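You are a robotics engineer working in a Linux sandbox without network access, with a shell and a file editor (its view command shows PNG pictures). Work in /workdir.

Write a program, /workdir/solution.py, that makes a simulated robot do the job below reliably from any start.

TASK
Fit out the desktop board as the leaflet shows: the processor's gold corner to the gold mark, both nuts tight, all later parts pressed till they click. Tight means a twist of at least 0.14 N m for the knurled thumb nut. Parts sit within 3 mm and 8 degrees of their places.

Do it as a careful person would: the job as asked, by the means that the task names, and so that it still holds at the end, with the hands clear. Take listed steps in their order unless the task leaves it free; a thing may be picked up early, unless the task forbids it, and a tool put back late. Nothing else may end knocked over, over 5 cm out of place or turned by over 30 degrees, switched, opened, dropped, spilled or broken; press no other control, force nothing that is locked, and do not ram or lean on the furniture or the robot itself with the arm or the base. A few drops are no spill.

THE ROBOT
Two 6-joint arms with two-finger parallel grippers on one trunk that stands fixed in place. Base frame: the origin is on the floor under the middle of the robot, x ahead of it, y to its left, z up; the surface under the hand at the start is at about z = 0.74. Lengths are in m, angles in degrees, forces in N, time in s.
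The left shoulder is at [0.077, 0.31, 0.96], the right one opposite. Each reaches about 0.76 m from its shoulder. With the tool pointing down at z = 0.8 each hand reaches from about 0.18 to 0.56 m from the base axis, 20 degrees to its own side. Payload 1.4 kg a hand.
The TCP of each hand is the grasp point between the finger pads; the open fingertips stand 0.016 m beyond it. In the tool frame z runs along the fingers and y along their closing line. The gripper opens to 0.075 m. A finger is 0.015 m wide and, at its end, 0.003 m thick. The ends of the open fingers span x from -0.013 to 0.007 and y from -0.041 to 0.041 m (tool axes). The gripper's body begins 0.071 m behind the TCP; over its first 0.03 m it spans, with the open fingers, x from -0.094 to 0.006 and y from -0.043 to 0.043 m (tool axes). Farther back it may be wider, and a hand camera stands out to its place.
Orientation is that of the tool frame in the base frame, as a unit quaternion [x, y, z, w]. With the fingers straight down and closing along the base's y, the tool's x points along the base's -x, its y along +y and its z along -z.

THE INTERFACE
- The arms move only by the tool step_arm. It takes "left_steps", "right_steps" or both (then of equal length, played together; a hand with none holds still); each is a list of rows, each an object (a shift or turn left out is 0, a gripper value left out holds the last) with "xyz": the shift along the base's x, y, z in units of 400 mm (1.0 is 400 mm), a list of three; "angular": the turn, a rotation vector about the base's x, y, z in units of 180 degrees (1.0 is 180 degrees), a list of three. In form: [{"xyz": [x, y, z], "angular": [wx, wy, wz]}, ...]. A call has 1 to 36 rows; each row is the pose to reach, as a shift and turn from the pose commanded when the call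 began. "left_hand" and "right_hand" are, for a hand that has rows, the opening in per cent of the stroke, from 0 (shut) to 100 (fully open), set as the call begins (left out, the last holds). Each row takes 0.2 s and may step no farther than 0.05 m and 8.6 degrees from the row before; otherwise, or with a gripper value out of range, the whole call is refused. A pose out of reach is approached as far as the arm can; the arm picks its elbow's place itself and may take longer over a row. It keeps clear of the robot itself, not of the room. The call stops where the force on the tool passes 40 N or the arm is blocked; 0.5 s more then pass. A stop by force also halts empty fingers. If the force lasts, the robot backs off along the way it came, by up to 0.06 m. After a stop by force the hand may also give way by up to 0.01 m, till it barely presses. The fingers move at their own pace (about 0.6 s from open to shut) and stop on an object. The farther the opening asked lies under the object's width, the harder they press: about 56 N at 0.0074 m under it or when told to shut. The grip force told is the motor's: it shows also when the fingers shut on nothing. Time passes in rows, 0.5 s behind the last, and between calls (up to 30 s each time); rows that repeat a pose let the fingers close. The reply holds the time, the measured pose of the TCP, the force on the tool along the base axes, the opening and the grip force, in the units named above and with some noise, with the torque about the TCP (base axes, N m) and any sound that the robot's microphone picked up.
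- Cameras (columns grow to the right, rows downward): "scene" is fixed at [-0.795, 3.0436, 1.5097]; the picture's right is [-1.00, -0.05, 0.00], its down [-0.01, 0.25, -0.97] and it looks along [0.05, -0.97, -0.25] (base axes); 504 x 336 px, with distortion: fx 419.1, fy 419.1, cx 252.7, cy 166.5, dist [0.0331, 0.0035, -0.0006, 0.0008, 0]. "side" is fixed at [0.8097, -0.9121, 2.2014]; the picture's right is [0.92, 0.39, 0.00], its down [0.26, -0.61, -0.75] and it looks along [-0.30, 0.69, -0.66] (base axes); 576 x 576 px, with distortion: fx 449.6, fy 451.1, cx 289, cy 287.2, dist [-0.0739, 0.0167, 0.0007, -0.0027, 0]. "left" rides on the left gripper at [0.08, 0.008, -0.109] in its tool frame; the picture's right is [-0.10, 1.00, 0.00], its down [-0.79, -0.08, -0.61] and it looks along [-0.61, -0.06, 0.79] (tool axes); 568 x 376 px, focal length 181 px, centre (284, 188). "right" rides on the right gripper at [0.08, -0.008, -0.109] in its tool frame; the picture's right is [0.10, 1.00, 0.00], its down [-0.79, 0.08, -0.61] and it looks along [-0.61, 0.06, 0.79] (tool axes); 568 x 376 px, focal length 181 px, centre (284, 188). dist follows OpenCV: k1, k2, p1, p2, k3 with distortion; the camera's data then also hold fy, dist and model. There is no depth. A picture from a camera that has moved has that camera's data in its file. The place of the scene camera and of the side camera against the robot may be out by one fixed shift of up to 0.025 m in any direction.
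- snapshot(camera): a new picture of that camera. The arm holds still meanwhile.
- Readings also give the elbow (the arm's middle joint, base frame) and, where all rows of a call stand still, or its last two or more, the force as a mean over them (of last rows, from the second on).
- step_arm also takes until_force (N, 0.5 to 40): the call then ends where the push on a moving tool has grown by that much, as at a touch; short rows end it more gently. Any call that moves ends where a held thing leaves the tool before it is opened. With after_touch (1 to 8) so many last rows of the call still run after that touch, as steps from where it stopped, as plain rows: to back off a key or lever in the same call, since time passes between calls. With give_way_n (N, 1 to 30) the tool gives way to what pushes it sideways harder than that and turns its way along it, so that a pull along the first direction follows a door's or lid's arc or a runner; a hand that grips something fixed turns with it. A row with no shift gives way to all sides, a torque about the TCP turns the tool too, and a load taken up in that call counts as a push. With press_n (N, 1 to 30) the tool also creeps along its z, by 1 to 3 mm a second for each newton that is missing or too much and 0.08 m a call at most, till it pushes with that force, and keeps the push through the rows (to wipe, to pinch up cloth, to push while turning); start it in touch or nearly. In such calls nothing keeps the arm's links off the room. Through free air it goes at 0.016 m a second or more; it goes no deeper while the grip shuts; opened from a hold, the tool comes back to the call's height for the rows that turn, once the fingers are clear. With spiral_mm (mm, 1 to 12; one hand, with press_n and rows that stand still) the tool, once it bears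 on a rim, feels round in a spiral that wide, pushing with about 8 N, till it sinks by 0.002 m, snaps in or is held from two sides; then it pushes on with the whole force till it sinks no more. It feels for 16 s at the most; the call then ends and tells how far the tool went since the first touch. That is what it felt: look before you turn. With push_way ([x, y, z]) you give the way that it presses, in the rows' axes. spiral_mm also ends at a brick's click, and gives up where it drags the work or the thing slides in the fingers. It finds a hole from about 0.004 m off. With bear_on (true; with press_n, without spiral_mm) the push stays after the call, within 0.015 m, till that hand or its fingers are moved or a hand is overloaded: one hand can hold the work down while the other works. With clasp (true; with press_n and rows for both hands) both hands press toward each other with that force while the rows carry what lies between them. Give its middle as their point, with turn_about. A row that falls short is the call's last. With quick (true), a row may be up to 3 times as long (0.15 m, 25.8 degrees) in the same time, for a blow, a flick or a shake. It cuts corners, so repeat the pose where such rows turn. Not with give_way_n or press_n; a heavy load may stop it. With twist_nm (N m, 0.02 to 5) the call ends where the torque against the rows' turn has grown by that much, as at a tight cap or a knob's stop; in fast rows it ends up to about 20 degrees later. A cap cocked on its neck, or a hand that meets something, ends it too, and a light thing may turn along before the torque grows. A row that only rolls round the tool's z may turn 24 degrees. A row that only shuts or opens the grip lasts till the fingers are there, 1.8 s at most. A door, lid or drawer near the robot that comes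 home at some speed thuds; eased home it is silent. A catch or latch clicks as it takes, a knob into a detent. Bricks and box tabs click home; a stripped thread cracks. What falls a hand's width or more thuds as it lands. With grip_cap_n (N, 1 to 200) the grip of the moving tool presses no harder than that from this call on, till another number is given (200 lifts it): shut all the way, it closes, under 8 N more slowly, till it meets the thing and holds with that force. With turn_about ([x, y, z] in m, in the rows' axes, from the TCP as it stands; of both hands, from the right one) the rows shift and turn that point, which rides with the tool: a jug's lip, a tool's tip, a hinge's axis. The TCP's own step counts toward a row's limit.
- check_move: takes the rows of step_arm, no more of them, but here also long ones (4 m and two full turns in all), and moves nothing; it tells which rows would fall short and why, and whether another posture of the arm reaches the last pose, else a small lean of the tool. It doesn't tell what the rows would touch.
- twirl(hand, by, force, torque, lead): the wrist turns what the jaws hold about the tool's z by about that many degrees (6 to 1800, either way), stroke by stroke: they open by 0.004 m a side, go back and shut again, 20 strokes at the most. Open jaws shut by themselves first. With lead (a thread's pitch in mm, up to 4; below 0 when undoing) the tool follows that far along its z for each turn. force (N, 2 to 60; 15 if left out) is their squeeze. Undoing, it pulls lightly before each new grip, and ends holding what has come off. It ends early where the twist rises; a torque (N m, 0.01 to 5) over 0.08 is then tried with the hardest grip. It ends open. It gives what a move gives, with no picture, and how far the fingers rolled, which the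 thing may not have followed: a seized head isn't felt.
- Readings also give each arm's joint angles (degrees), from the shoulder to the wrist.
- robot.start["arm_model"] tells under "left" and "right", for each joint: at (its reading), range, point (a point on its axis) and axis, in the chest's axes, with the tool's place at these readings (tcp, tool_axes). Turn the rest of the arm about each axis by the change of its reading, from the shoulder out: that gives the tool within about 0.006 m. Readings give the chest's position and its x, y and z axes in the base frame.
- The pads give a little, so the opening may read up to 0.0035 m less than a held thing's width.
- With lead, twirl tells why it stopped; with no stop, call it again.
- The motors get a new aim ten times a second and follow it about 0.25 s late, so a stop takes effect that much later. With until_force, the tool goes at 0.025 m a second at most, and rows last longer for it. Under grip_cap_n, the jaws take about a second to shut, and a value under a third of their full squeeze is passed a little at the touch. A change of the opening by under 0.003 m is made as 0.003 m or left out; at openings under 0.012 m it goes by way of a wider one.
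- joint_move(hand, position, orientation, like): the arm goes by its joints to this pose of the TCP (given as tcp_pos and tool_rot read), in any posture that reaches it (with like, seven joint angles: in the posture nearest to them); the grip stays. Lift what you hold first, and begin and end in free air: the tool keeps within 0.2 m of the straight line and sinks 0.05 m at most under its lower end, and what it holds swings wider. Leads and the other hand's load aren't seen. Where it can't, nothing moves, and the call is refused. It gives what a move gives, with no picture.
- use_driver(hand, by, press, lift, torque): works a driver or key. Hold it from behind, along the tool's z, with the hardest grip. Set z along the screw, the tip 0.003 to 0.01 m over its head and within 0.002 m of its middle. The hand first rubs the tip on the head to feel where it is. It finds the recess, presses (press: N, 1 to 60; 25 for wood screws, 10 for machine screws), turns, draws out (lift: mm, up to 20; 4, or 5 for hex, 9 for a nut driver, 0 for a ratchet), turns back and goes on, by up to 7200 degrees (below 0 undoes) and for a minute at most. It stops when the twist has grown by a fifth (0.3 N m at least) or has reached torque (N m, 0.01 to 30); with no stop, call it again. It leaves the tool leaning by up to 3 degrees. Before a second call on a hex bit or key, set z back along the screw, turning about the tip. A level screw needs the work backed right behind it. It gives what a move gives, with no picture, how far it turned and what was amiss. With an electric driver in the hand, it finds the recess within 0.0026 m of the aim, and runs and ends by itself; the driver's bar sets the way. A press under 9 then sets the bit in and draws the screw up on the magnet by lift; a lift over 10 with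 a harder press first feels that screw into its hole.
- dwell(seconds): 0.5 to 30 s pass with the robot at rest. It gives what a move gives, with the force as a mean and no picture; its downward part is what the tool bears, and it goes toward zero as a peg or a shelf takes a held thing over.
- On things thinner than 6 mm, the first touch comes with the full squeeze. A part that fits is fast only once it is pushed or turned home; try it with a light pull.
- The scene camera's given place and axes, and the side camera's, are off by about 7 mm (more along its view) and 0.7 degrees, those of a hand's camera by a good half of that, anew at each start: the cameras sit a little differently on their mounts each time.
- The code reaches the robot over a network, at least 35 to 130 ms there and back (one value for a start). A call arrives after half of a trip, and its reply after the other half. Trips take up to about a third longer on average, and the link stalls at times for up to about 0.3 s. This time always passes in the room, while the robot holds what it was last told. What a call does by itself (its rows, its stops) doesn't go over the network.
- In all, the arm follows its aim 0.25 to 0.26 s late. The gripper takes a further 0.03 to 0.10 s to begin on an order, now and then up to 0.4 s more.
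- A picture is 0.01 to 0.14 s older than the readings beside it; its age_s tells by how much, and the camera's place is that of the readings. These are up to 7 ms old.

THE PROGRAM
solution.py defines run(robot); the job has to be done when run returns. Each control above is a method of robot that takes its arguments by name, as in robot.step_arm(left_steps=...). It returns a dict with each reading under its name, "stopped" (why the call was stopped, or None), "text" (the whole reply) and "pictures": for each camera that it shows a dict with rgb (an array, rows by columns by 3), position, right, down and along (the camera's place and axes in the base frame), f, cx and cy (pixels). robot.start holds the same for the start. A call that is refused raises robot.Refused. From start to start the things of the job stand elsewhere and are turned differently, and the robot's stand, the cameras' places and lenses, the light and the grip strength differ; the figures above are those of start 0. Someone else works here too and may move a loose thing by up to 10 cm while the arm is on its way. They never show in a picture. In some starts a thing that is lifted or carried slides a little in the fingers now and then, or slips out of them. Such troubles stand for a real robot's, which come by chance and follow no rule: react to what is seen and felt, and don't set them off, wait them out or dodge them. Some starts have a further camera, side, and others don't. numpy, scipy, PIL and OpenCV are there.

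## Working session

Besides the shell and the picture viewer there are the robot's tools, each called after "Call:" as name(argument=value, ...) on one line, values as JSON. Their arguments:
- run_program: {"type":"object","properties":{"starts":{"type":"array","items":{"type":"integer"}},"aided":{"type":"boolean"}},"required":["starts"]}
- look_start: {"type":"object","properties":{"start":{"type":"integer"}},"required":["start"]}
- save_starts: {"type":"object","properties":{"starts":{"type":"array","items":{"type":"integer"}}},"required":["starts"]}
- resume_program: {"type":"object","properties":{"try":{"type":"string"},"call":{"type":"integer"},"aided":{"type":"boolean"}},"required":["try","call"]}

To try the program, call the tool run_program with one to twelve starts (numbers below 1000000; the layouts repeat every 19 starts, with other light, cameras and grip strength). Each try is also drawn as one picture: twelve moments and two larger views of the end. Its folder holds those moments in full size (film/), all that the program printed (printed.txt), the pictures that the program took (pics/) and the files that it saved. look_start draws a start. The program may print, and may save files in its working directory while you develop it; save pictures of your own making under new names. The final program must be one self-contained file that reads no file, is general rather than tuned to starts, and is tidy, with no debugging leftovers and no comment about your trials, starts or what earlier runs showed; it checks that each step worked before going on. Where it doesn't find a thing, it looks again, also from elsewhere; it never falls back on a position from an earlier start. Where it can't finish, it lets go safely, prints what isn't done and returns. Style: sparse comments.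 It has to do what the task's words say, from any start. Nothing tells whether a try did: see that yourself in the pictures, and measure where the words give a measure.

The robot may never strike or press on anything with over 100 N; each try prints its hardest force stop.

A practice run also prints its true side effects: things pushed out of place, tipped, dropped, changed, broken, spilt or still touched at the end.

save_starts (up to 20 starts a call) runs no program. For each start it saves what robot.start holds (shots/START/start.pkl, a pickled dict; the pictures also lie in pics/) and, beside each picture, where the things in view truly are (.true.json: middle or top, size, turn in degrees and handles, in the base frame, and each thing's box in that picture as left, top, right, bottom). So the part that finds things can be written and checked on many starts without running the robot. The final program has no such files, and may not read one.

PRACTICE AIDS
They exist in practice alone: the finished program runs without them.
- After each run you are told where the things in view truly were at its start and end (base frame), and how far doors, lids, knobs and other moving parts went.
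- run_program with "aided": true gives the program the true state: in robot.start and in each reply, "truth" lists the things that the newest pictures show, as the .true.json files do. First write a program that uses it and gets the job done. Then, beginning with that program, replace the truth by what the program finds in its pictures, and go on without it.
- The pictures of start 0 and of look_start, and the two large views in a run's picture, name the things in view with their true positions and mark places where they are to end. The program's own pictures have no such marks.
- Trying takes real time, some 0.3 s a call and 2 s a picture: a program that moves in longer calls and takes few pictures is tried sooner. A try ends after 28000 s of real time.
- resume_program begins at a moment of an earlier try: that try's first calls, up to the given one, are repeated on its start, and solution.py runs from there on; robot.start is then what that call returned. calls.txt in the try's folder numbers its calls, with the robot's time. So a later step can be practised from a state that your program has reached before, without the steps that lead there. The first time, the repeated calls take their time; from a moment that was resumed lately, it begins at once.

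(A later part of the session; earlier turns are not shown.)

```bash
cd /workdir; cat src/m_hand.py; cat tools/dev.py
```

```text
# ---------------------------------------------------------------- moving a hand

SHUT, SHOULDER = 0.00005, np.eye(6)[1]


class Stuck(Exception):
    """A step can't be finished."""


class Slipped(Exception):
    """A part has left the fingers."""

    def __init__(self, hand):
        super().__init__()
        self.hand = hand


class Hand(Arm):
    """An arm with its gripper, camera and load, in true terms."""

    RUN = DEG * np.array([1.2, 2.5, 2.2, 2.2, 2, 2])
    SIGNS = np.array(list(itertools.product((1, -1), repeat=6)))
    ROOM = 0.018

    def __init__(self, robot, side, cal):
        super().__init__(robot, side)
        self.cal, self.part, self.grasp, self.board = cal, None, None, None
        self.droop, self.runs, self.unsure, self.cast = np.zeros(6), 0, 0, np.ones(3)
        self.parking = ik(side, pose(pointing(35 * SIDE[side] * DEG), (0.27, 0.45 * SIDE[side], 0.98)))[0]

    @property
    def tool(self):
        return self.cal.tool(self.side, self.q, self.lag)

    def tools(self, path):
        """The tool's poses along a path of readings."""
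        return self.cal.tool(self.side, path)

    @property
    def load(self):
        """The pose of the held part."""
        return self.tool @ self.grasp.G[0]

    def balls(self, opening=None):
        balls = hand_balls(self.opening if opening is None else opening)
        if self.part is None:
            return balls
        return np.vstack([balls, np.pad(apply(self.grasp.G[0], self.part.kind.hull), ((0, 0), (0, 1)))])

    def room(self, path, terrain, opening=None, berth=0.015):
        """The distance from things and, less a berth, from the other arm, along a path of readings."""
        if len(path) > 500:
            return np.concatenate([self.room(half, terrain, opening, berth) for half in np.array_split(path, 2)])
        tools, balls, other = self.tools(path), self.balls(opening), self.other
        links = np.pad(link_balls(self.side, path), ((0, 0), (0, 0), (0, 1)), constant_values=LINK_RADIUS)
        theirs = link_balls(other.side, other.q)
        own = np.concatenate([np.dstack([apply(tools, balls[::3, :3]), np.tile(balls[::3, 3], (len(path), 1))]), links], 1)
        gaps = np.minimum(np.minimum(*hand_distance(apply(inv(other.tool), own[..., :3]), other.opening)),
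                          norm(own[..., None, :3] - theirs).min(-1) - LINK_RADIUS)
        if other.part is not None:
            gaps = np.minimum(gaps, norm(own[..., None, :3] - apply(other.tool, other.balls()[-60::3, :3])).min(-1))
        wrists = np.minimum(norm(links[:, -1:, :3] - theirs[:-2]).min(1), norm(links[:, :-2, :3] - theirs[-1]).min(1)) - 0.14
        mast = norm(own[..., :2]) - own[..., 3] - 0.09
        return np.min([terrain.headroom(tools, balls), np.minimum((gaps - own[..., 3]).min(1), wrists) - berth, mast.min(1)], 0)

    def play(self, path, opening=None, **options):
        reply = super().play(path, opening, **options)
        if self.part is not None and opening is None and (self.opening < SHUT or 'left the' in (reply['stopped'] or '')):
            raise Slipped(self)
        return reply

    def follow(self, aims, pace=1.0, **options):
        path = [self.aim]
        for aim in np.clip(aims, LOW - 1.5 * DEG, HIGH + 1.5 * DEG):
            path += self.ramp(path[-1], aim, pace)
        if abs(path[-1] - path[-2]).max() > 4 * DEG:
            path[-1:] = path[-2] + np.outer((0.6, 0.9, 1), path[-1] - path[-2])
        return self.play(path[1:], **options)

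    def drive(self, aims, **options):
        """Goes through some aims. The other hand makes way if it is idle and the robot finds it too near."""
        reply, other = self.follow(aims, **options), self.other
        if 'other arm' in reply['text'] and self.part is not None and other.part is None:
            away = (shoulder(other.side) - other.tool[:3, 3]) * (1, 1, 0)
            other.follow(other.ahead(other.line(other.tool, shifted(other.tool, 0.03 * away / norm(away) + 0.02 * Z), 0.012)))
            reply = self.follow(aims[-1:], **options)
        return reply

    def ahead(self, path):
        """The aims that lead the joints along a path against their friction."""
        sag, band = friction(self.side, path[0])
        pull, aims = np.clip((self.aim - self.q - self.droop - sag) / band, -1, 1), []
        for before, q in zip(path, path[1:]):
            pull = np.where(abs(q - before) < 0.02 * DEG, pull, np.sign(q - before))
            aims.append(self.aim_for(q, pull))
        return aims

    def aim_for(self, q, pull=0):
        sag, band = friction(self.side, q)
        return q + self.droop + sag + pull * band

    def line(self, start, end, step):
        """Readings along the straight way between two poses."""
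        change = difference(end, start)
        shares = np.linspace(0, 1, 2 + int(max(norm(change[:3]) / step, norm(change[3:]) / (5 * DEG))))
        poses = np.array([moved(start, change * share) for share in shares])
        path = self.cal.reach(self.side, poses)[0]
        fixes = [self.cal.readings(self.side, poses[k]) - path[k] for k in (0, -1)]
        return path + fixes[0] + np.outer(shares, fixes[1] - fixes[0])

    def glide(self, T, step=0.008, **options):
        path = self.line(self.tool, T, step)
        path[0] = self.q
        return self.drive(self.ahead(path), **options)

    def way_up(self, q, terrain, opening):
        """Readings from q upward to where the hand is well clear of everything: straight up, or else by the way with the most room."""
        start, balls, rises, found = self.tools(q[None])[0], self.balls(opening), np.arange(12)[:, None] * 0.015, []
        inward = (shoulder(self.side) - start[:3, 3]) * (1, 1, 0)
        for way in (Z, None, Z + 0.5 * inward, Z - start[:3, 2] * (1, 1, 0), Z + 1.5 * inward):
            if way is None:
                path = q + SHOULDER * rises / jacobian(self.side, q)[2, 1]
                reach = path[:, 1] - LOW[1]
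            else:
                path, reach = self.cal.reach(self.side, shifted(start, rises * way))
                path += q - path[0]
            tools = self.tools(path)
            clear = terrain.headroom(tools, balls) > self.ROOM + 0.002
            if clear.any() and (reach[1:clear.argmax() + 1] > 0).all():
                room = terrain.clearance(tools[:clear.argmax() + 1], balls)
                found.append((lack(room[1:], 0.014).sum() + 0.06 * (len(room) + len(found)), path[:len(room)]))
                if way is Z and room.min() > min(room[0], 0.01) - 0.001:
                    break
        return min(found, key=lambda f: f[0])[1] if found else path[:3]

    def route(self, start, goal, terrain, opening, detour):
        """Readings from start to goal that keep clear, by way of others if need be."""
        def room(*stops):
            least = self.room(np.array(stops), terrain, opening).min()
            for a, b in zip(stops, stops[1:]):
                if least > best[0]:
                    path = np.linspace(a, b, 3 + int(abs(b - a) @ (0.55, 0.55, 0.4, 0.25, 0.25, 0.15) / 0.02))
                    least = min(least, self.room(path, terrain, opening).min())
            return least

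        needed = min(self.ROOM, self.room(np.array([start, goal]), terrain, opening).min() - 0.002)
        best, chance, rise = (-1, None), np.random.default_rng(detour), DEG * np.array([0, -22, 8, 0, 0, 0])
        for size in [0] * (not detour) + list(np.linspace(0.2, 3, 70)) + list(np.linspace(0.05, 1.5, 60)):
            shake = chance.normal(size=(2, 6)) * DEG * (8, 5, 8, 10, 10, 15) * size
            ends = [start + (goal - start) * share for share in np.sort(chance.uniform(-0.1, 1.1, 2))]
            vias = np.clip(ends + rise * min(size, 1.3) + shake, np.maximum(LOW, -115 * DEG) + 8 * DEG, HIGH - 8 * DEG)
            stops = [start, *vias, goal] if size else [start, goal]
            best = max(best, (room(*stops), stops), key=lambda way: way[0])
            if best[0] > needed:
                break
        if best[0] < min(needed, 0.005):
            raise Stuck('the %s arm finds no free way' % self.side)
        return best[1]

    def travel(self, goal, terrain, opening=None):
        """Goes to a pose, or to joint readings, over everything on the way. Where the robot balks, it tries a slow detour."""
        goal = goal if goal.ndim == 1 else self.cal.readings(self.side, goal)
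        self.board = None
        for detour in range(3):
            widest, self.droop, self.runs = max(self.opening, opening or 0), np.zeros(6), 0
            up, down = self.way_up(self.q, terrain, widest), self.way_up(goal, terrain, widest)[::-1]
            across = self.route(up[-1], down[0], terrain, widest, detour)
            across = [q for a, b in zip(across, across[1:]) for q in (a + (b - a) * 3 * DEG / max(abs(b - a).max(), 6 * DEG), b)]
            aims = self.ahead([*up, *across, *down[1:]])
            if opening is not None and len(up) > 1:
                self.drive(aims[:len(up) - 1], rest=0)
                aims = aims[len(up) - 1:]
            reply = self.drive(aims, opening=opening, rest=4, pace=1 / (1 + detour))
            if self.adrift:
                self.stay()
            if not reply['stopped'] or 'out of reach' in reply['text'] and abs(self.q - goal).max() < 7 * DEG:
                return
            if 'out of reach' not in reply['text'] and detour:
                break
        raise Stuck('the %s arm met something on its way' % self.side)

    def park(self, terrain):
        if abs(self.q - self.parking).max() > 8 * DEG:
            self.travel(self.parking, terrain)

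    def run_in(self, T, terrain, way=-Z, length=0.0):
        """Comes to a pose along a way. Each joint takes a run at it, since short moves stick."""
        if self.adrift:
            self.stay()
            self.droop, self.runs = np.zeros(6), 0
        path = self.line(shifted(T, -way * length), T, 0.004)
        moving = abs(path[-1] - path[0]) > 1 * DEG
        path[:, ~moving] = path[-1, ~moving]
        trend = self.cal.readings(self.side, T) - self.cal.readings(self.side, shifted(T, -way * max(length, 0.01)))
        signs = self.SIGNS[((self.SIGNS * trend > 0) | ~(moving | (np.arange(6) == 1) & (way[2] < -0.9))).all(1)]
        runs = signs * np.maximum(self.RUN - abs(path[-1] - path[0]), 0.3 * self.RUN)
        tools = self.tools((path[0] - runs[:, None] * np.array([0.3, 0.6, 1])[:, None]).reshape(-1, 6))
        room = terrain.clearance(tools, self.balls()).reshape(len(runs), 3)
        back = tools[2::3, :3, 3] - T[:3, 3]
        cost = norm(np.cross(back, way)) + 0.5 * back @ way - 4 * np.minimum(room - (0.002, 0.004, 0.006), 0).sum(1)
        best = np.argmin(cost + (path[0, 2] - runs[:, 2] < LOW[2]))
        path += self.cal.readings(self.side, T, signs[best]) - path[-1]
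        start = path[0] - runs[best]
        path = [*np.linspace(start, path[0], 5)[1:], *path[1:][:100 * bool(length)]]
        self.drive(self.ahead([self.q, start - runs[best] * 0.2]) * 2 + [self.aim_for(q, signs[best]) for q in path], rest=3)
        note('run', self.side, path[-1], self.q, signs[best], self.aim, self.part and self.part.kind.name)
        self.runs, self.adrift = self.runs + 1, self.adrift or abs(self.droop).max() > 1.9 * DEG
        self.droop = np.clip(self.droop + np.clip(path[-1] - self.q, -1.5 * DEG, 1.5 * DEG) / min(self.runs + 1, 4), -2 * DEG, 2 * DEG)

    def bearing(self, force, point, q, pull=0):
        """The aim with which the arm, at the readings q, bears down on a point with a force."""
        return self.aim_for(q, pull) - force * jacobian(self.side, q, point)[2] / STIFFNESS

    def push(self, point, *stages):
        """Bears down lightly. Each stage gives a force and the readings at which it is meant."""
        aims = [self.aim]
        for force, q in stages:
            aims += list(aims[-1] + np.outer((0.35, 0.7, 1, 1), self.bearing(force, point, q, SHOULDER) - aims[-1]))
        self.drive(aims[1:-1])

    def press(self, forces, point, q, clicks):
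        """Presses harder and harder till there has been a click, each time briefly, as the joints may not lag for long."""
        for force in forces:
            if self.clicks == clicks:
                hard, light = np.clip([self.bearing(f, point, q, SHOULDER) for f in (force, 5)], LOW - 1.5 * DEG, HIGH + 1.5 * DEG)
                reply = self.play(self.ramp(self.aim, hard, 2.8) + [hard] * 2 + self.ramp(hard, light, 2.8), rest=1, quick=True)
                note('push', force, self.clicks - clicks)
                if reply['stopped']:
                    self.push(point, (5, q))

    def relax(self, point):
        """Takes the force off but for a light touch."""
        self.drive(np.linspace(self.aim, self.bearing(3, point, self.q), 4)[1:])

    def sink(self, height, point):
        """Lowers a point with the shoulder alone, which leaves the other joints as they are. It aims beyond, lest it stick."""
        start, goal = self.q, self.q - SHOULDER * height / jacobian(self.side, self.q, point)[2, 1]
        self.drive([self.aim_for(q, SHOULDER * pull) for q, pull in zip(np.linspace(self.q, goal, 5)[1:], (1.1, 1.25, 1.4, 1.55))])
        note('sink', '%.2f %.2f %.2f' % ((goal - start)[1] / DEG, (self.q - start)[1] / DEG, friction(self.side, goal)[1][1] / DEG))
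        return goal

    def grip(self, opening, **options):
        self.play([self.aim], opening=opening, **options)

    def shut(self):
        """Closes the fingers. Tells whether they press on something."""
        for _ in range(3):
            self.grip(0)
            if self.reply[self.side + '_finger_force'] > 15:
                return self.opening > SHUT
        return False

    def look(self):
        view, other = self.picture(), self.other
        view.other = other.tool, other.opening, link_balls(other.side, other.q)
        self.frame(view)
        return view

    def frame(self, view):
        """Places a picture's camera by the present calibration, and masks what it shows of the arms."""
        view.doubt = self.cal.predict(view)
        if view.board is not None:
            view.camera = self.cal.board @ inv(view.board)
            view.tool = view.camera @ inv(self.cal.mount(self.side))
        tool, opening, links = view.other
        view.hand = [(fingers(view.opening), view.tool), (fingers(opening), tool)]
        corners = 0.04 * np.array(list(itertools.product((-1, 1), repeat=3)))
        bodies = bodies_of([(palm(opening), tool), (CAMERA_CASE, tool)]) + [centre + corners for centre in links]
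        view.arm = [body for body in bodies if apply(inv(view.camera), body)[:, 2].min() > 0]
        view.palm = outline_mask(view.camera, bodies_of([(palm(view.opening), view.tool)]), 3)
        view.blocked = view.palm | outline_mask(view.camera, view.arm, 3)
        balance(view, self.cast, self.cal.board)
        self.cast = view.gain
exec(open('/workdir/tools/base.py').read());exec(open('/workdir/src/z_dev.py').read())
def note(*a,view=None,show=()):
    if a[0]!='run': print(' '.join(fmt(x) for x in a))
class NoRobot:
    start=None;Refused=Exception
def job_of(run,name='state'): return resume(NoRobot(),glob.glob('runs/%s*'%run)[0]+'/%s.pkl'%name)
def put(hand,T,opening=None):
    hand.q=hand.aim=hand.cal.readings(hand.side,T)
    if opening is not None: hand.opening=opening
def synth(job,camera,extra=()):
    th=job.scene.around()+list(extra)
    for h in job.hands.values():
        th+=[(fingers(h.opening),h.tool),(palm(h.opening),h.tool)]+([(h.part.model,h.load)] if h.part else [])
    th=[(m,T) for m,T in th if apply(inv(camera)@T,m.corners)[:,2].min()>0.003 or m is BOARD]
    c,f,n,o=render(th,camera,(0,0,568,376),1);c[0]=MAT
    return np.clip(c[f],0,255).astype(np.uint8)[::-1,::-1].copy()
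def view_of(d):
    v=View.__new__(View);v.__dict__.update(d);v.pixels=cv2.imdecode(d['pixels'],1);v.blocked=np.zeros((HEIGHT,WIDTH),np.uint8)
    v.hand=[(fingers(v.opening),v.tool),(fingers(v.other[1]),v.other[0])];return v
def live(d):
    v=view_of(d);tool,opening,links=v.other
    corners=0.04*np.array(list(itertools.product((-1,1),repeat=3)))
    bodies=bodies_of([(palm(opening),tool),(CAMERA_CASE,tool)])+[c+corners for c in links]
    v.arm=[b for b in bodies if apply(inv(v.camera),b)[:,2].min()>0]
    v.palm=outline_mask(v.camera,bodies_of([(palm(v.opening),v.tool)]),3);v.blocked=v.palm|outline_mask(v.camera,v.arm,3);v.backdrop=v.strange=None
    return v
```

```bash
cd /workdir; cat src/o_pick.py
```

```text
# ---------------------------------------------------------------- taking hold

EASY_REACH, DRAG_FORCE, HIDDEN = 0.63, 6, 0.15
TIP = np.array([-0.75, 0, 15.5]) * MM


def beyond_reach(point):
    return min(norm((point - shoulder(side))[:2]) for side in SIDE) - EASY_REACH


def squared(G, planned):
    """A measured grasp as the closing fingers leave it: centred between them and square to them."""
    miss = planned @ inv(G)
    slip, turned = ANCHOR - apply(miss, ANCHOR), -rotvec(miss[:3, :3])[1]
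    return pose(ry(turned), ANCHOR + slip * (1, 0, 1)) @ shifted(planned, -ANCHOR)


class Beside:
    """The room beside a hand that holds a part in the air."""

    def __init__(self, terrain, hand):
        self.terrain, self.hand, self.from_tool, self.from_part = terrain, hand, inv(hand.tool), inv(hand.load)

    def clearance(self, poses, balls):
        points, model = apply(poses, balls[:, :3]), self.hand.part.model
        beyond = abs(apply(self.from_part, points) - model.middle) - (model.high - model.low) / 2
        gaps = np.min([*hand_distance(apply(self.from_tool, points), self.hand.opening), norm(np.maximum(beyond, 0))], 0)
        return np.minimum((gaps - balls[:, 3]).min(1), self.terrain.clearance(poses, balls))

    def way_out(self, T, opening):
        """How far open fingers have to draw back to be clear."""
        depths = np.arange(0.008, 0.06, 0.002)
        swept = np.vstack([opened(FINGER_BALLS, opening * share) for share in (0, 0.5, 1)])
        clear = self.clearance(T @ pose(p=-np.outer(depths, Z)), swept) > 0.005
        return depths[clear.argmax() if clear.any() else -1]


class Handler(Lookout):
    """Picks parts up, passes them from hand to hand and lays them down."""

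    library = {}

    def grasps(self, kind):
        if kind not in self.library:
            self.library = {kind: grasps_of(kind)}
        return self.library[kind]

    def planner(self, part):
        return Planner(self.cal, self.scene, part, self.grasps(part.kind))

    def widest(self, T, grasp, terrain, least):
        """The widest opening for a grasp that leaves the fingers room."""
        slacks = np.linspace(min(least, grasp.play[0]), grasp.play[0], 6)
        room = terrain.clearance(shifted(T, 0.004 * Z), opened(FINGER_BALLS, grasp.width[0] + slacks))
        return min(grasp.width[0] + slacks[np.argmax(np.minimum(np.minimum(room, 0.006), slacks / 2) + 0.01 * slacks)], 0.075)

    def approach(self, hand, part, grasp, room, way, depth, doubts, around, safe, slack=0):
        """Brings the open fingers round a part from depth away. Tells whether they got there."""
        prior, short = part.T, 0
        weights = np.array([1, min(0.005 / max(hand.opening - grasp.width[0], 0.001), 1), 1])
        for tries in range(6):
            view = self.look(hand)
            uncover(view, part.middle)
            fit = seek(part.sight, prior, *[doubt + 2 * self.unsteadiness(view, prior) for doubt in doubts], [view], lambda v: v.hand + around)
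            note('again', '%.2f/%.2f/%.1f' % (fit.look, fit.share, fit.seen) + '!' * fit.surprise, difference(fit.T, prior), err(part, fit.T), 1e3 * np.sqrt(np.diag(self.unsteadiness(view, prior))[:3]), view=view, show=[(part.model, fit.T)])
            if fit.surprise and (not fit.sure or fit.share < 0.58 and part.kind.apart(fit.T, prior)[0] > 0.009):
                fit = fit.near
            part.T = fit.T
            if part.kind.apart(part.T, prior)[0] > 0.012 or not safe(fit):
                return False
            T = part.T @ inv(grasp.G[0])
            hand.run_in(T, room, way, depth)
            miss = apply(inv(T) @ hand.tool, ANCHOR) - ANCHOR
            note('arrive', miss)
            if norm(miss * weights) < 0.0015 + 0.0003 * tries + slack:
                return True
            miss = T[:3, :3] @ miss
            short += miss @ way < -0.003
            if short == 2 and way[2] == -1 and norm(miss[:2]) < 0.003 < miss[2] < 0.009:
                prior = shifted(prior, 0.7 * miss[2] * Z)
            hand.glide(shifted(T, -way * (depth + 0.008)), 0.012)
            if short > 3:
                break
        return False

    def close(self, hand, part, grasp, T, bounds):
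        """Shuts the fingers on the part at the pose T. Tells whether they hold it at its width."""
        held = hand.shut()
        note('shut', hand.opening, grasp.width, hand.reply[hand.side + '_finger_force'])
        if not held or not bounds[0] < hand.opening - grasp.width[0] < bounds[1]:
            return False
        hand.part, part.state, part.misses = part, 'held', 0
        hand.prior = squared(inv(hand.tool) @ T, grasp.G[0])
        hand.grasp = Grasps(hand.prior[None].copy(), grasp.width, grasp.cost, grasp.play)
        return True

    def descend(self, hand, part, grasp, opening, depth, slack=0):
        """Comes down on a lying part from depth above. Tells whether the fingers got there."""
        terrain = self.scene.terrain()
        self.go(hand, shifted(part.T @ inv(grasp.G[0]), (depth + 0.012) * Z), terrain, opening)
        home, tried = part.state == 'home', part.misses or part.drags
        doubts = [lying_doubt(part, part.T, *doubt) for doubt in ((2, 0.8, 0.7, 1.5), (6, 1, 2, 2 if home else 8))]
        safe = lambda fit: fit.sure or fit.seen < HIDDEN or (fit.look > 0.35 if home else tried and fit.look + fit.share / 2 > 0.35)
        return self.approach(hand, part, grasp, terrain, -Z, depth, doubts, self.scene.around([part]), safe, slack)

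    def lift(self, hand, part, entry, grasp, around, over=0.0008):
        """Comes down on a part as entry says, and lifts it in a grasp. Tells the hand if it then holds the part."""
        kind, terrain, T = part.kind, self.scene.terrain(), part.T @ inv(entry.G[0])
        opening, depth = self.widest(T, entry, around, PICKING), np.arange(0.008, 0.07, 0.004)
        depth = depth[np.argmax(terrain.clearance(shifted(T, np.outer(depth, Z)), hand_balls(opening + 0.004)) - 0.007 > -depth / 15)]
        depth = max(depth, apply(part.T, kind.hull)[:, 2].max() - apply(T, FINGER_BALLS[:, :3])[:, 2].min() + 0.003)
        note('pick', kind.name, hand.side, T, entry.width[0], opening, depth)
        if not self.descend(hand, part, entry, opening, depth):
            return None
        for rise in (0, 0.004):
            if rise:
                hand.glide(shifted(hand.tool, rise * Z))
            held = self.close(hand, part, grasp, part.T @ inv(entry.G[0]) @ grasp.G[0], (-0.0048 - over, over + 0.04 * grasp.width[0]))
            on_foam = part.sight is not kind and grasp.width[0] + 0.003 < hand.opening < 0.012
            if not held:
                hand.grip(opening)
            if not on_foam:
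                break
        hand.glide(shifted(hand.tool, (depth + 0.012) * Z))
        return hand if held else None

    def pick(self, part, planner):
        """Takes the part from where it lies. Tells the hand that holds it, if one does."""
        grasps, kind, loose = planner.grasps, part.kind, planner.loose
        sunk = min(planner.terrain.height(part.middle), TABLE_Z + 0.005) - apply(part.T, kind.model.corners)[:, 2].min()
        poses = shifted(part.T, np.clip(sunk, 0, 0.0015 * (part.state == 'loose')) * Z) @ kind.twins[:1 if kind.turns else None]
        standing = kind.name == 'video card' and part.state == 'home'
        ways = [grasps] + [grasps.leaning(angle * DEG) for angle in (12, 20, 28) if standing]
        foam = 10 * (1 + 2 * part.misses) * (grasps.width > 0.01) * (part.sight is not kind)
        rate = lambda side, choice: rate_picks(self.cal, side, choice, poses, planner.terrain, loose)
        rated = {side: np.array([rate(side, way).min(0) + way.cost + foam for way in ways]) for side in SIDE}
        step = planner.best({side: (grasps, rated[side].min(0), planner.ends[side] - grasps.cost) for side in SIDE})
        note('plan', step.cost, step.taker is not None, step.rest is not None)
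        far = beyond_reach(part.middle)
        if far > 0.02 and step.cost > min(ends.min() for ends in planner.ends.values()) + 9 and self.drag(part, planner, step.cost - 7):
            return None
        if step.side is None:
            if not self.move_aside(part, planner.terrain) and (far > 0.02 or not self.drag(part, planner)):
                raise Stuck('the %s lies out of reach' % kind.name)
            return None
        k = np.argmin(abs(grasps.G - step.grasp.G).sum((1, 2)))
        way = ways[rated[step.side][:, k].argmin()]
        part.T = poses[rate(step.side, way[[k]]).argmin()]
        hand = self.lift(self.hands[step.side], part, way[[k]], step.grasp, planner.terrain, 0.0008 if way is grasps else 0.006)
        if hand is None:
            grasps.shun(step.grasp.G[0])
            part.misses += 1
        return hand

    def touches(self, part, way, R, tips):
        """Poses of the shut fingers for drawing a part along a way, with their costs: hooked over its far edge, or on its top."""
        middle, outline = part.middle, apply(part.T, part.kind.hull)
        own, floor, across = Terrain([(Model(part.kind.body), part.T)], 0), outline[:, 2].min(), np.cross(way, Z)
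        steps = np.arange(-0.02, 0.08, 0.001)
        heights = own.height(middle - np.outer(steps, way) + np.outer((-0.006, 0, 0.006), across)[:, None])
        ends = np.where(heights > floor + 0.002, steps, 0).max(1)
        top = heights[:, steps > ends.max() - 0.01].max()
        level, fingers = max(top - 0.007, floor + 0.001), FINGER_BALLS[:, :3] @ R.transpose(0, 2, 1) - tips[:, None]
        behind = ends.max() + 0.003 + np.where(fingers[..., 2] < top + 0.002 - level, fingers @ way, 0).max(1)
        askew = 250 * np.ptp(ends) + 3 * abs(R[:, :, 2] @ across) + 2 * abs(R[:, :, 0] @ way)
        yield pose(R, middle * (1, 1, 0) + level * Z - np.outer(behind, way) - tips), askew, top - level + 0.008
        for step, height in zip(steps[:41:5], heights.min(0)[:41:5]):
            if height > outline[:, 2].max() - 0.005 and part.kind.name != 'long heat sink':
                foot = ((outline[outline[:, 2] < floor + 0.0015] - middle) @ way).max() + step
                tipping = 5 * lack(foot, 0.008 + 0.7 * (height - floor)) + 30 * abs(step)
                yield pose(R, middle * (1, 1, 0) - step * way + (height + 0.002) * Z - tips), 9 + tipping + np.zeros(len(R)), 0

    def slides(self, part, planner, home):
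        """Free shifts of a part on the table, each with roughly the cost of going on from where it ends."""
        middle, outline, found = part.middle, apply(part.T, part.kind.hull), []
        inward = rz(np.arctan2(*(middle - home)[1::-1]) + np.arange(90, 271, 15) * DEG) @ X
        for way in [*inward, self.scene.board[:3, 1] * np.sign((home - middle)[1])]:
            shifts = np.outer(np.arange(0.005, 0.111, 0.005), way)
            rubbing = planner.terrain.height(outline + np.vstack([0 * way, shifts])[:, None], 3) > outline[:, 2].min() + 0.003
            free = rubbing[1:].sum(1) <= 1.25 * rubbing[0].sum()
            aside = abs(apply(inv(self.scene.board), outline + shifts[:, None])[..., 1] - self.scene.mat[:, 1].mean()).max(1)
            shifts = shifts[np.cumprod(free & (aside <= max(aside[0], np.ptp(self.scene.mat[:, 1]) / 2 - 0.005))) > 0][:1:-4]
            if len(shifts):
                cost = planner.prospects(shifted(part.T, shifts)) + 60 * np.maximum(norm((middle + shifts - home)[:, :2]) - EASY_REACH + 0.03, 0)
                found.append((cost.min(), shifts[np.argmin(cost + 8 * norm(shifts))]))
        return found

    def draggings(self, hand, part, planner, most):
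        """The ways to draw a part to a better place, each as its cost, the hand, the touch, the shift and the depth of the hook."""
        middle, home = part.middle, shoulder(hand.side)
        yaw, tilt, roll = np.random.default_rng(0).uniform((-65, 15, -110), (65, 75, 110), (9000, 3)).T * DEG
        R = pointing(np.arctan2(*(middle - home)[1::-1]) + yaw, tilt, roll)
        R = R[self.cal.reach(hand.side, pose(R, middle - R @ TIP + 0.02 * (home - middle)))[1] > 0][:2000]
        tips = FINGER_BALLS[(R[:, 2] @ FINGER_BALLS[:, :3].T).argmin(1), :3]
        R, tips = R[tips[:, 2] > 0.014], (R @ tips[..., None])[tips[:, 2] > 0.014, :, 0]
        now = planner.prospects(part.T[None])[0] + 60 * max(norm((middle - home)[:2]) - EASY_REACH + 0.03, 0)
        for after, shift in self.slides(part, planner, home) if len(R) else ():
            way = shift / norm(shift)
            for tools, cost, depth in self.touches(part, way, R, tips) if after < min(most, now - 0.6) else ():
                for out in (0.008, 0.016):
                    cost = cost + 4 * (self.cal.reach(hand.side, shifted(tools, out * (middle - home) * (1, 1, 0) / EASY_REACH))[1] < 0)
                for place, tried, hooked in part.drags:
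                    cost = cost + (hooked == bool(depth)) * (1.5 + 7 * (norm(place - middle) < 0.008 and (tried @ way > 0.6 or not hooked)))
                touches = Grasps(inv(tools) @ part.T, np.zeros(len(R)), cost + after, np.zeros(len(R)))
                for share in (0, 1, 0.5):
                    T = shifted(part.T, share * shift + 0.001 * Z)[None]
                    touches.cost = touches.cost + rate_holds(self.cal, hand.side, touches, T, planner.terrain, 0, planner.loose, 1)[0] / 2
                    touches = touches[np.argsort(touches.cost)[:np.isfinite(touches.cost).sum()][:200]]
                    if not len(touches):
                        break
                else:
                    yield touches.cost[0], hand, touches[[0]], shift + 0.01 * way * bool(depth), depth

    def drag(self, part, planner, most=np.inf):
        """Draws a part with the shut fingertips to where the rest costs less than most. Tells whether there was a way to try it."""
        found = [way for hand in self.hands.values() for way in self.draggings(hand, part, planner, most)]
        if not found:
            return False
        _, hand, touch, shift, depth = min(found, key=lambda f: f[0])
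        note('drag', hand.side, _, part.T @ inv(touch.G[0]), shift, depth)
        part.drags.append((part.middle, shift / norm(shift), bool(depth)))
        if self.descend(hand, part, touch, 0, max(depth, 0.008), 0.002):
            point = apply(hand.tool, TIP)
            force = 2 * (point[2] < TABLE_Z + 0.008) if depth else DRAG_FORCE
            if force:
                hand.push(point, (force / 2, hand.sink(0.003, point)))
            path = hand.line(hand.tool, shifted(hand.tool, shift), 0.005)
            hand.drive(hand.ahead(path) + np.array([hand.bearing(force, point, q) - hand.aim_for(q) for q in path[1:]]))
            note('dragged', apply(hand.tool, TIP) - point, hand.force)
            went = apply(hand.tool, TIP) - point
            part.T = shifted(part.T, went * (1, 1, 0) * (0.85 if went[2] > -0.012 else 0.3))
            part.lose(part.middle)
            hand.relax(apply(hand.tool, TIP))
            hand.glide(shifted(hand.tool, 0.012 * Z - 0.004 * shift / norm(shift)))
        hand.glide(shifted(hand.tool, 0.025 * Z))
        return True

    def move_aside(self, part, terrain):
        """Takes a part that lies awkwardly in whatever way it can be had, and lays it down elsewhere. Tells whether it could try."""
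        found, middle, corners = [], part.middle, np.vstack([apply(part.T, solid.corners) for solid in part.kind.body])
        yaw, tilt, roll, rise = [g.ravel() for g in np.meshgrid(
            np.arange(-63, 64, 7) * DEG, np.arange(0, 59, 2) * DEG, np.arange(-90, 91, 15) * DEG, np.arange(0, 9, 1.5) * MM)]
        for hand in self.hands.values():
            R = pointing(np.arctan2(*(middle - shoulder(hand.side))[1::-1]) + yaw, tilt, roll)
            width = np.ptp(R[:, :, 1] @ corners.T, axis=1)
            G = inv(pose(R, middle + np.outer(rise - 0.001, Z) - R @ ANCHOR)) @ part.T
            holds = Grasps(G, width, 300 * rise + 60 * width + 6 * abs(R[:, 2, 1]), np.minimum(0.075 - width, 0.016))[width < WIDEST]
            cost = rate_stations(self.cal, hand.side, holds, part.T[None], terrain, PICKING)[0] + holds.cost if len(holds) else []
            found += [(cost[k], hand, holds[[k]]) for k in varied(np.array(cost), 10)[:1]]
        if found:
            _, hand, hold = min(found, key=lambda f: f[0])
            if self.lift(hand, part, hold, hold, terrain, 0.012):
                self.lay_down(hand)
        return bool(found)

    def hand_over(self, giver, step, terrain):
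        """Passes the part to the other hand. Tells whether that has taken it."""
        taker, part, scene = giver.other, giver.part, self.scene
        self.go(giver, step.meeting, terrain)
        own = self.in_hand(giver, [giver.look()], scene.around())
        part.T, width, unknown = giver.load, step.taker.width[0], own.covariance * 2
        T, expected = part.T @ inv(step.taker.G[0]), part.T
        opening, room = width + min(HANDING, step.taker.play[0]), Beside(terrain, giver)
        depth = room.way_out(T, opening)
        note('hand over', giver.side, giver.tool, T, width, depth, hands_apart(giver.grasp, step.taker))
        doubt = unknown + about(part.T, part.middle, spread(1.8, 1.2))

        def safe(fit):
            slip = unknown @ np.linalg.solve(doubt, difference(part.T, expected))
            giver.grasp.G[0] = giver.prior = inv(giver.tool) @ moved(expected, slip)
            return (fit.sure or own.sure) and hands_apart(giver.grasp, step.taker)[0] > 0.0008

        if hands_apart(giver.grasp, step.taker)[0] < 0.0008:
            return False
        try:
            taker.travel(T @ pose(p=-max(STAND_OFF, depth + 0.015) * Z), terrain, opening)
        except Stuck:
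            note('no way to meet')
            return False
        taken = (self.approach(taker, part, step.taker, room, T[:3, 2], depth, (doubt, 6 * doubt), scene.around(), safe)
                 and self.close(taker, part, step.taker, part.T, (-0.003, 0.0015) if part.kind.turns else (-0.0016, 0)))
        keeper, leaver = (taker, giver) if taken else (giver, taker)
        leaver.part = None
        leaver.grip(giver.grasp.width[0] + min(HANDING, giver.grasp.play[0]) if taken else opening)
        depth = Beside(terrain, keeper).way_out(leaver.tool, leaver.opening)
        leaver.glide(leaver.tool @ pose(p=-max(STAND_OFF, depth + 0.015) * Z))
        leaver.park(terrain)
        return taken

    def release(self, hand, T, terrain, state):
        part, hand.part, hand.droop = hand.part, None, np.zeros(6)
        hand.grip(self.widest(hand.tool, hand.grasp, terrain, LETTING_GO))
        part.T, part.state, part.trust = T, state, 1
        depth = apply(T, part.kind.hull)[:, 2].max() - apply(hand.tool, FINGER_BALLS[:, :3])[:, 2].min()
        hand.glide(shifted(hand.tool, (depth + 0.02) * Z))

    def set_down(self, hand, T, terrain):
        self.go(hand, shifted(T, 0.012 * Z) @ inv(hand.grasp.G[0]), terrain)
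        hand.run_in(shifted(T, 0.007 * Z) @ inv(hand.grasp.G[0]), terrain)
        hand.sink(hand.load[2, 3] - T[2, 3] + 0.001, T[:3, 3])
        note('lay down', T, hand.load)
        part = hand.part
        part.layings += 1
        self.release(hand, shifted(T, (hand.load[:3, 3] - T[:3, 3]) * (1, 1, 0)), terrain, 'loose')
        part.T = self.scene.settle(part.kind, part.T)

    def lay_down(self, hand):
        """Puts the held part on a free place of the mat or the rack: on a rest if it can, else as low as the fingers allow."""
        kind, planner, yaws = hand.part.kind, self.planner(hand.part), np.arange(12)[:, None] * 30 * DEG
        spots = planner.spots(0.025)
        spots = spots[norm((spots - shoulder(hand.side))[:, :2]) < EASY_REACH - 0.03]
        steady, tilted, others = [
            np.vstack([kind.lying(rest, yaws, spots, tilt).reshape(-1, 4, 4) for rest in rests for tilt in tilts]) for rests, tilts in (
                (kind.steady, [np.eye(3)]), (kind.steady, [turn(k, a * DEG) for k in (0, 1) for a in (-14, 14)]), (RESTS, [np.eye(3)]))]
        upright = np.vstack([pose(pointing(yaw, 15 * DEG), spots) for yaw in yaws[:, 0]]) @ hand.grasp.G[0]
        outline = np.vstack([kind.hull, apply(inv(hand.grasp.G[0]), opened(FINGER_BALLS, hand.opening)[:, :3])])
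        upright[:, 2, 3] = np.tile(spots[:, 2], 12) - (outline @ upright[0, 2, :3]).min()
        for poses in map(planner.free, (steady, tilted, others, upright)):
            outline = apply(poses, kind.hull[::3])
            poses = poses[outline[..., 0].min(1) - np.ptp(outline[..., 2], axis=1) > 0.295]
            poses = poses[np.argsort(norm(poses[:, :2, 3] - (0.39, 0.12 * SIDE[hand.side])))[:4000]]
            cost = rate_holds(self.cal, hand.side, hand.grasp, shifted(poses, 0.002 * Z), planner.terrain, LETTING_GO, planner.loose)[:, 0]
            chosen = varied(cost, 120) if len(cost) else []
            if len(chosen):
                chosen = chosen[np.argsort(cost[chosen] + planner.prospects(poses[chosen]))[:20]]
                best = chosen[np.argmin(cost[chosen] + planner.roughly(planner.prospects, poses[chosen]))]
                return self.set_down(hand, poses[best], planner.terrain)
        raise Stuck('there is no place to lay the %s down' % kind.name)
```

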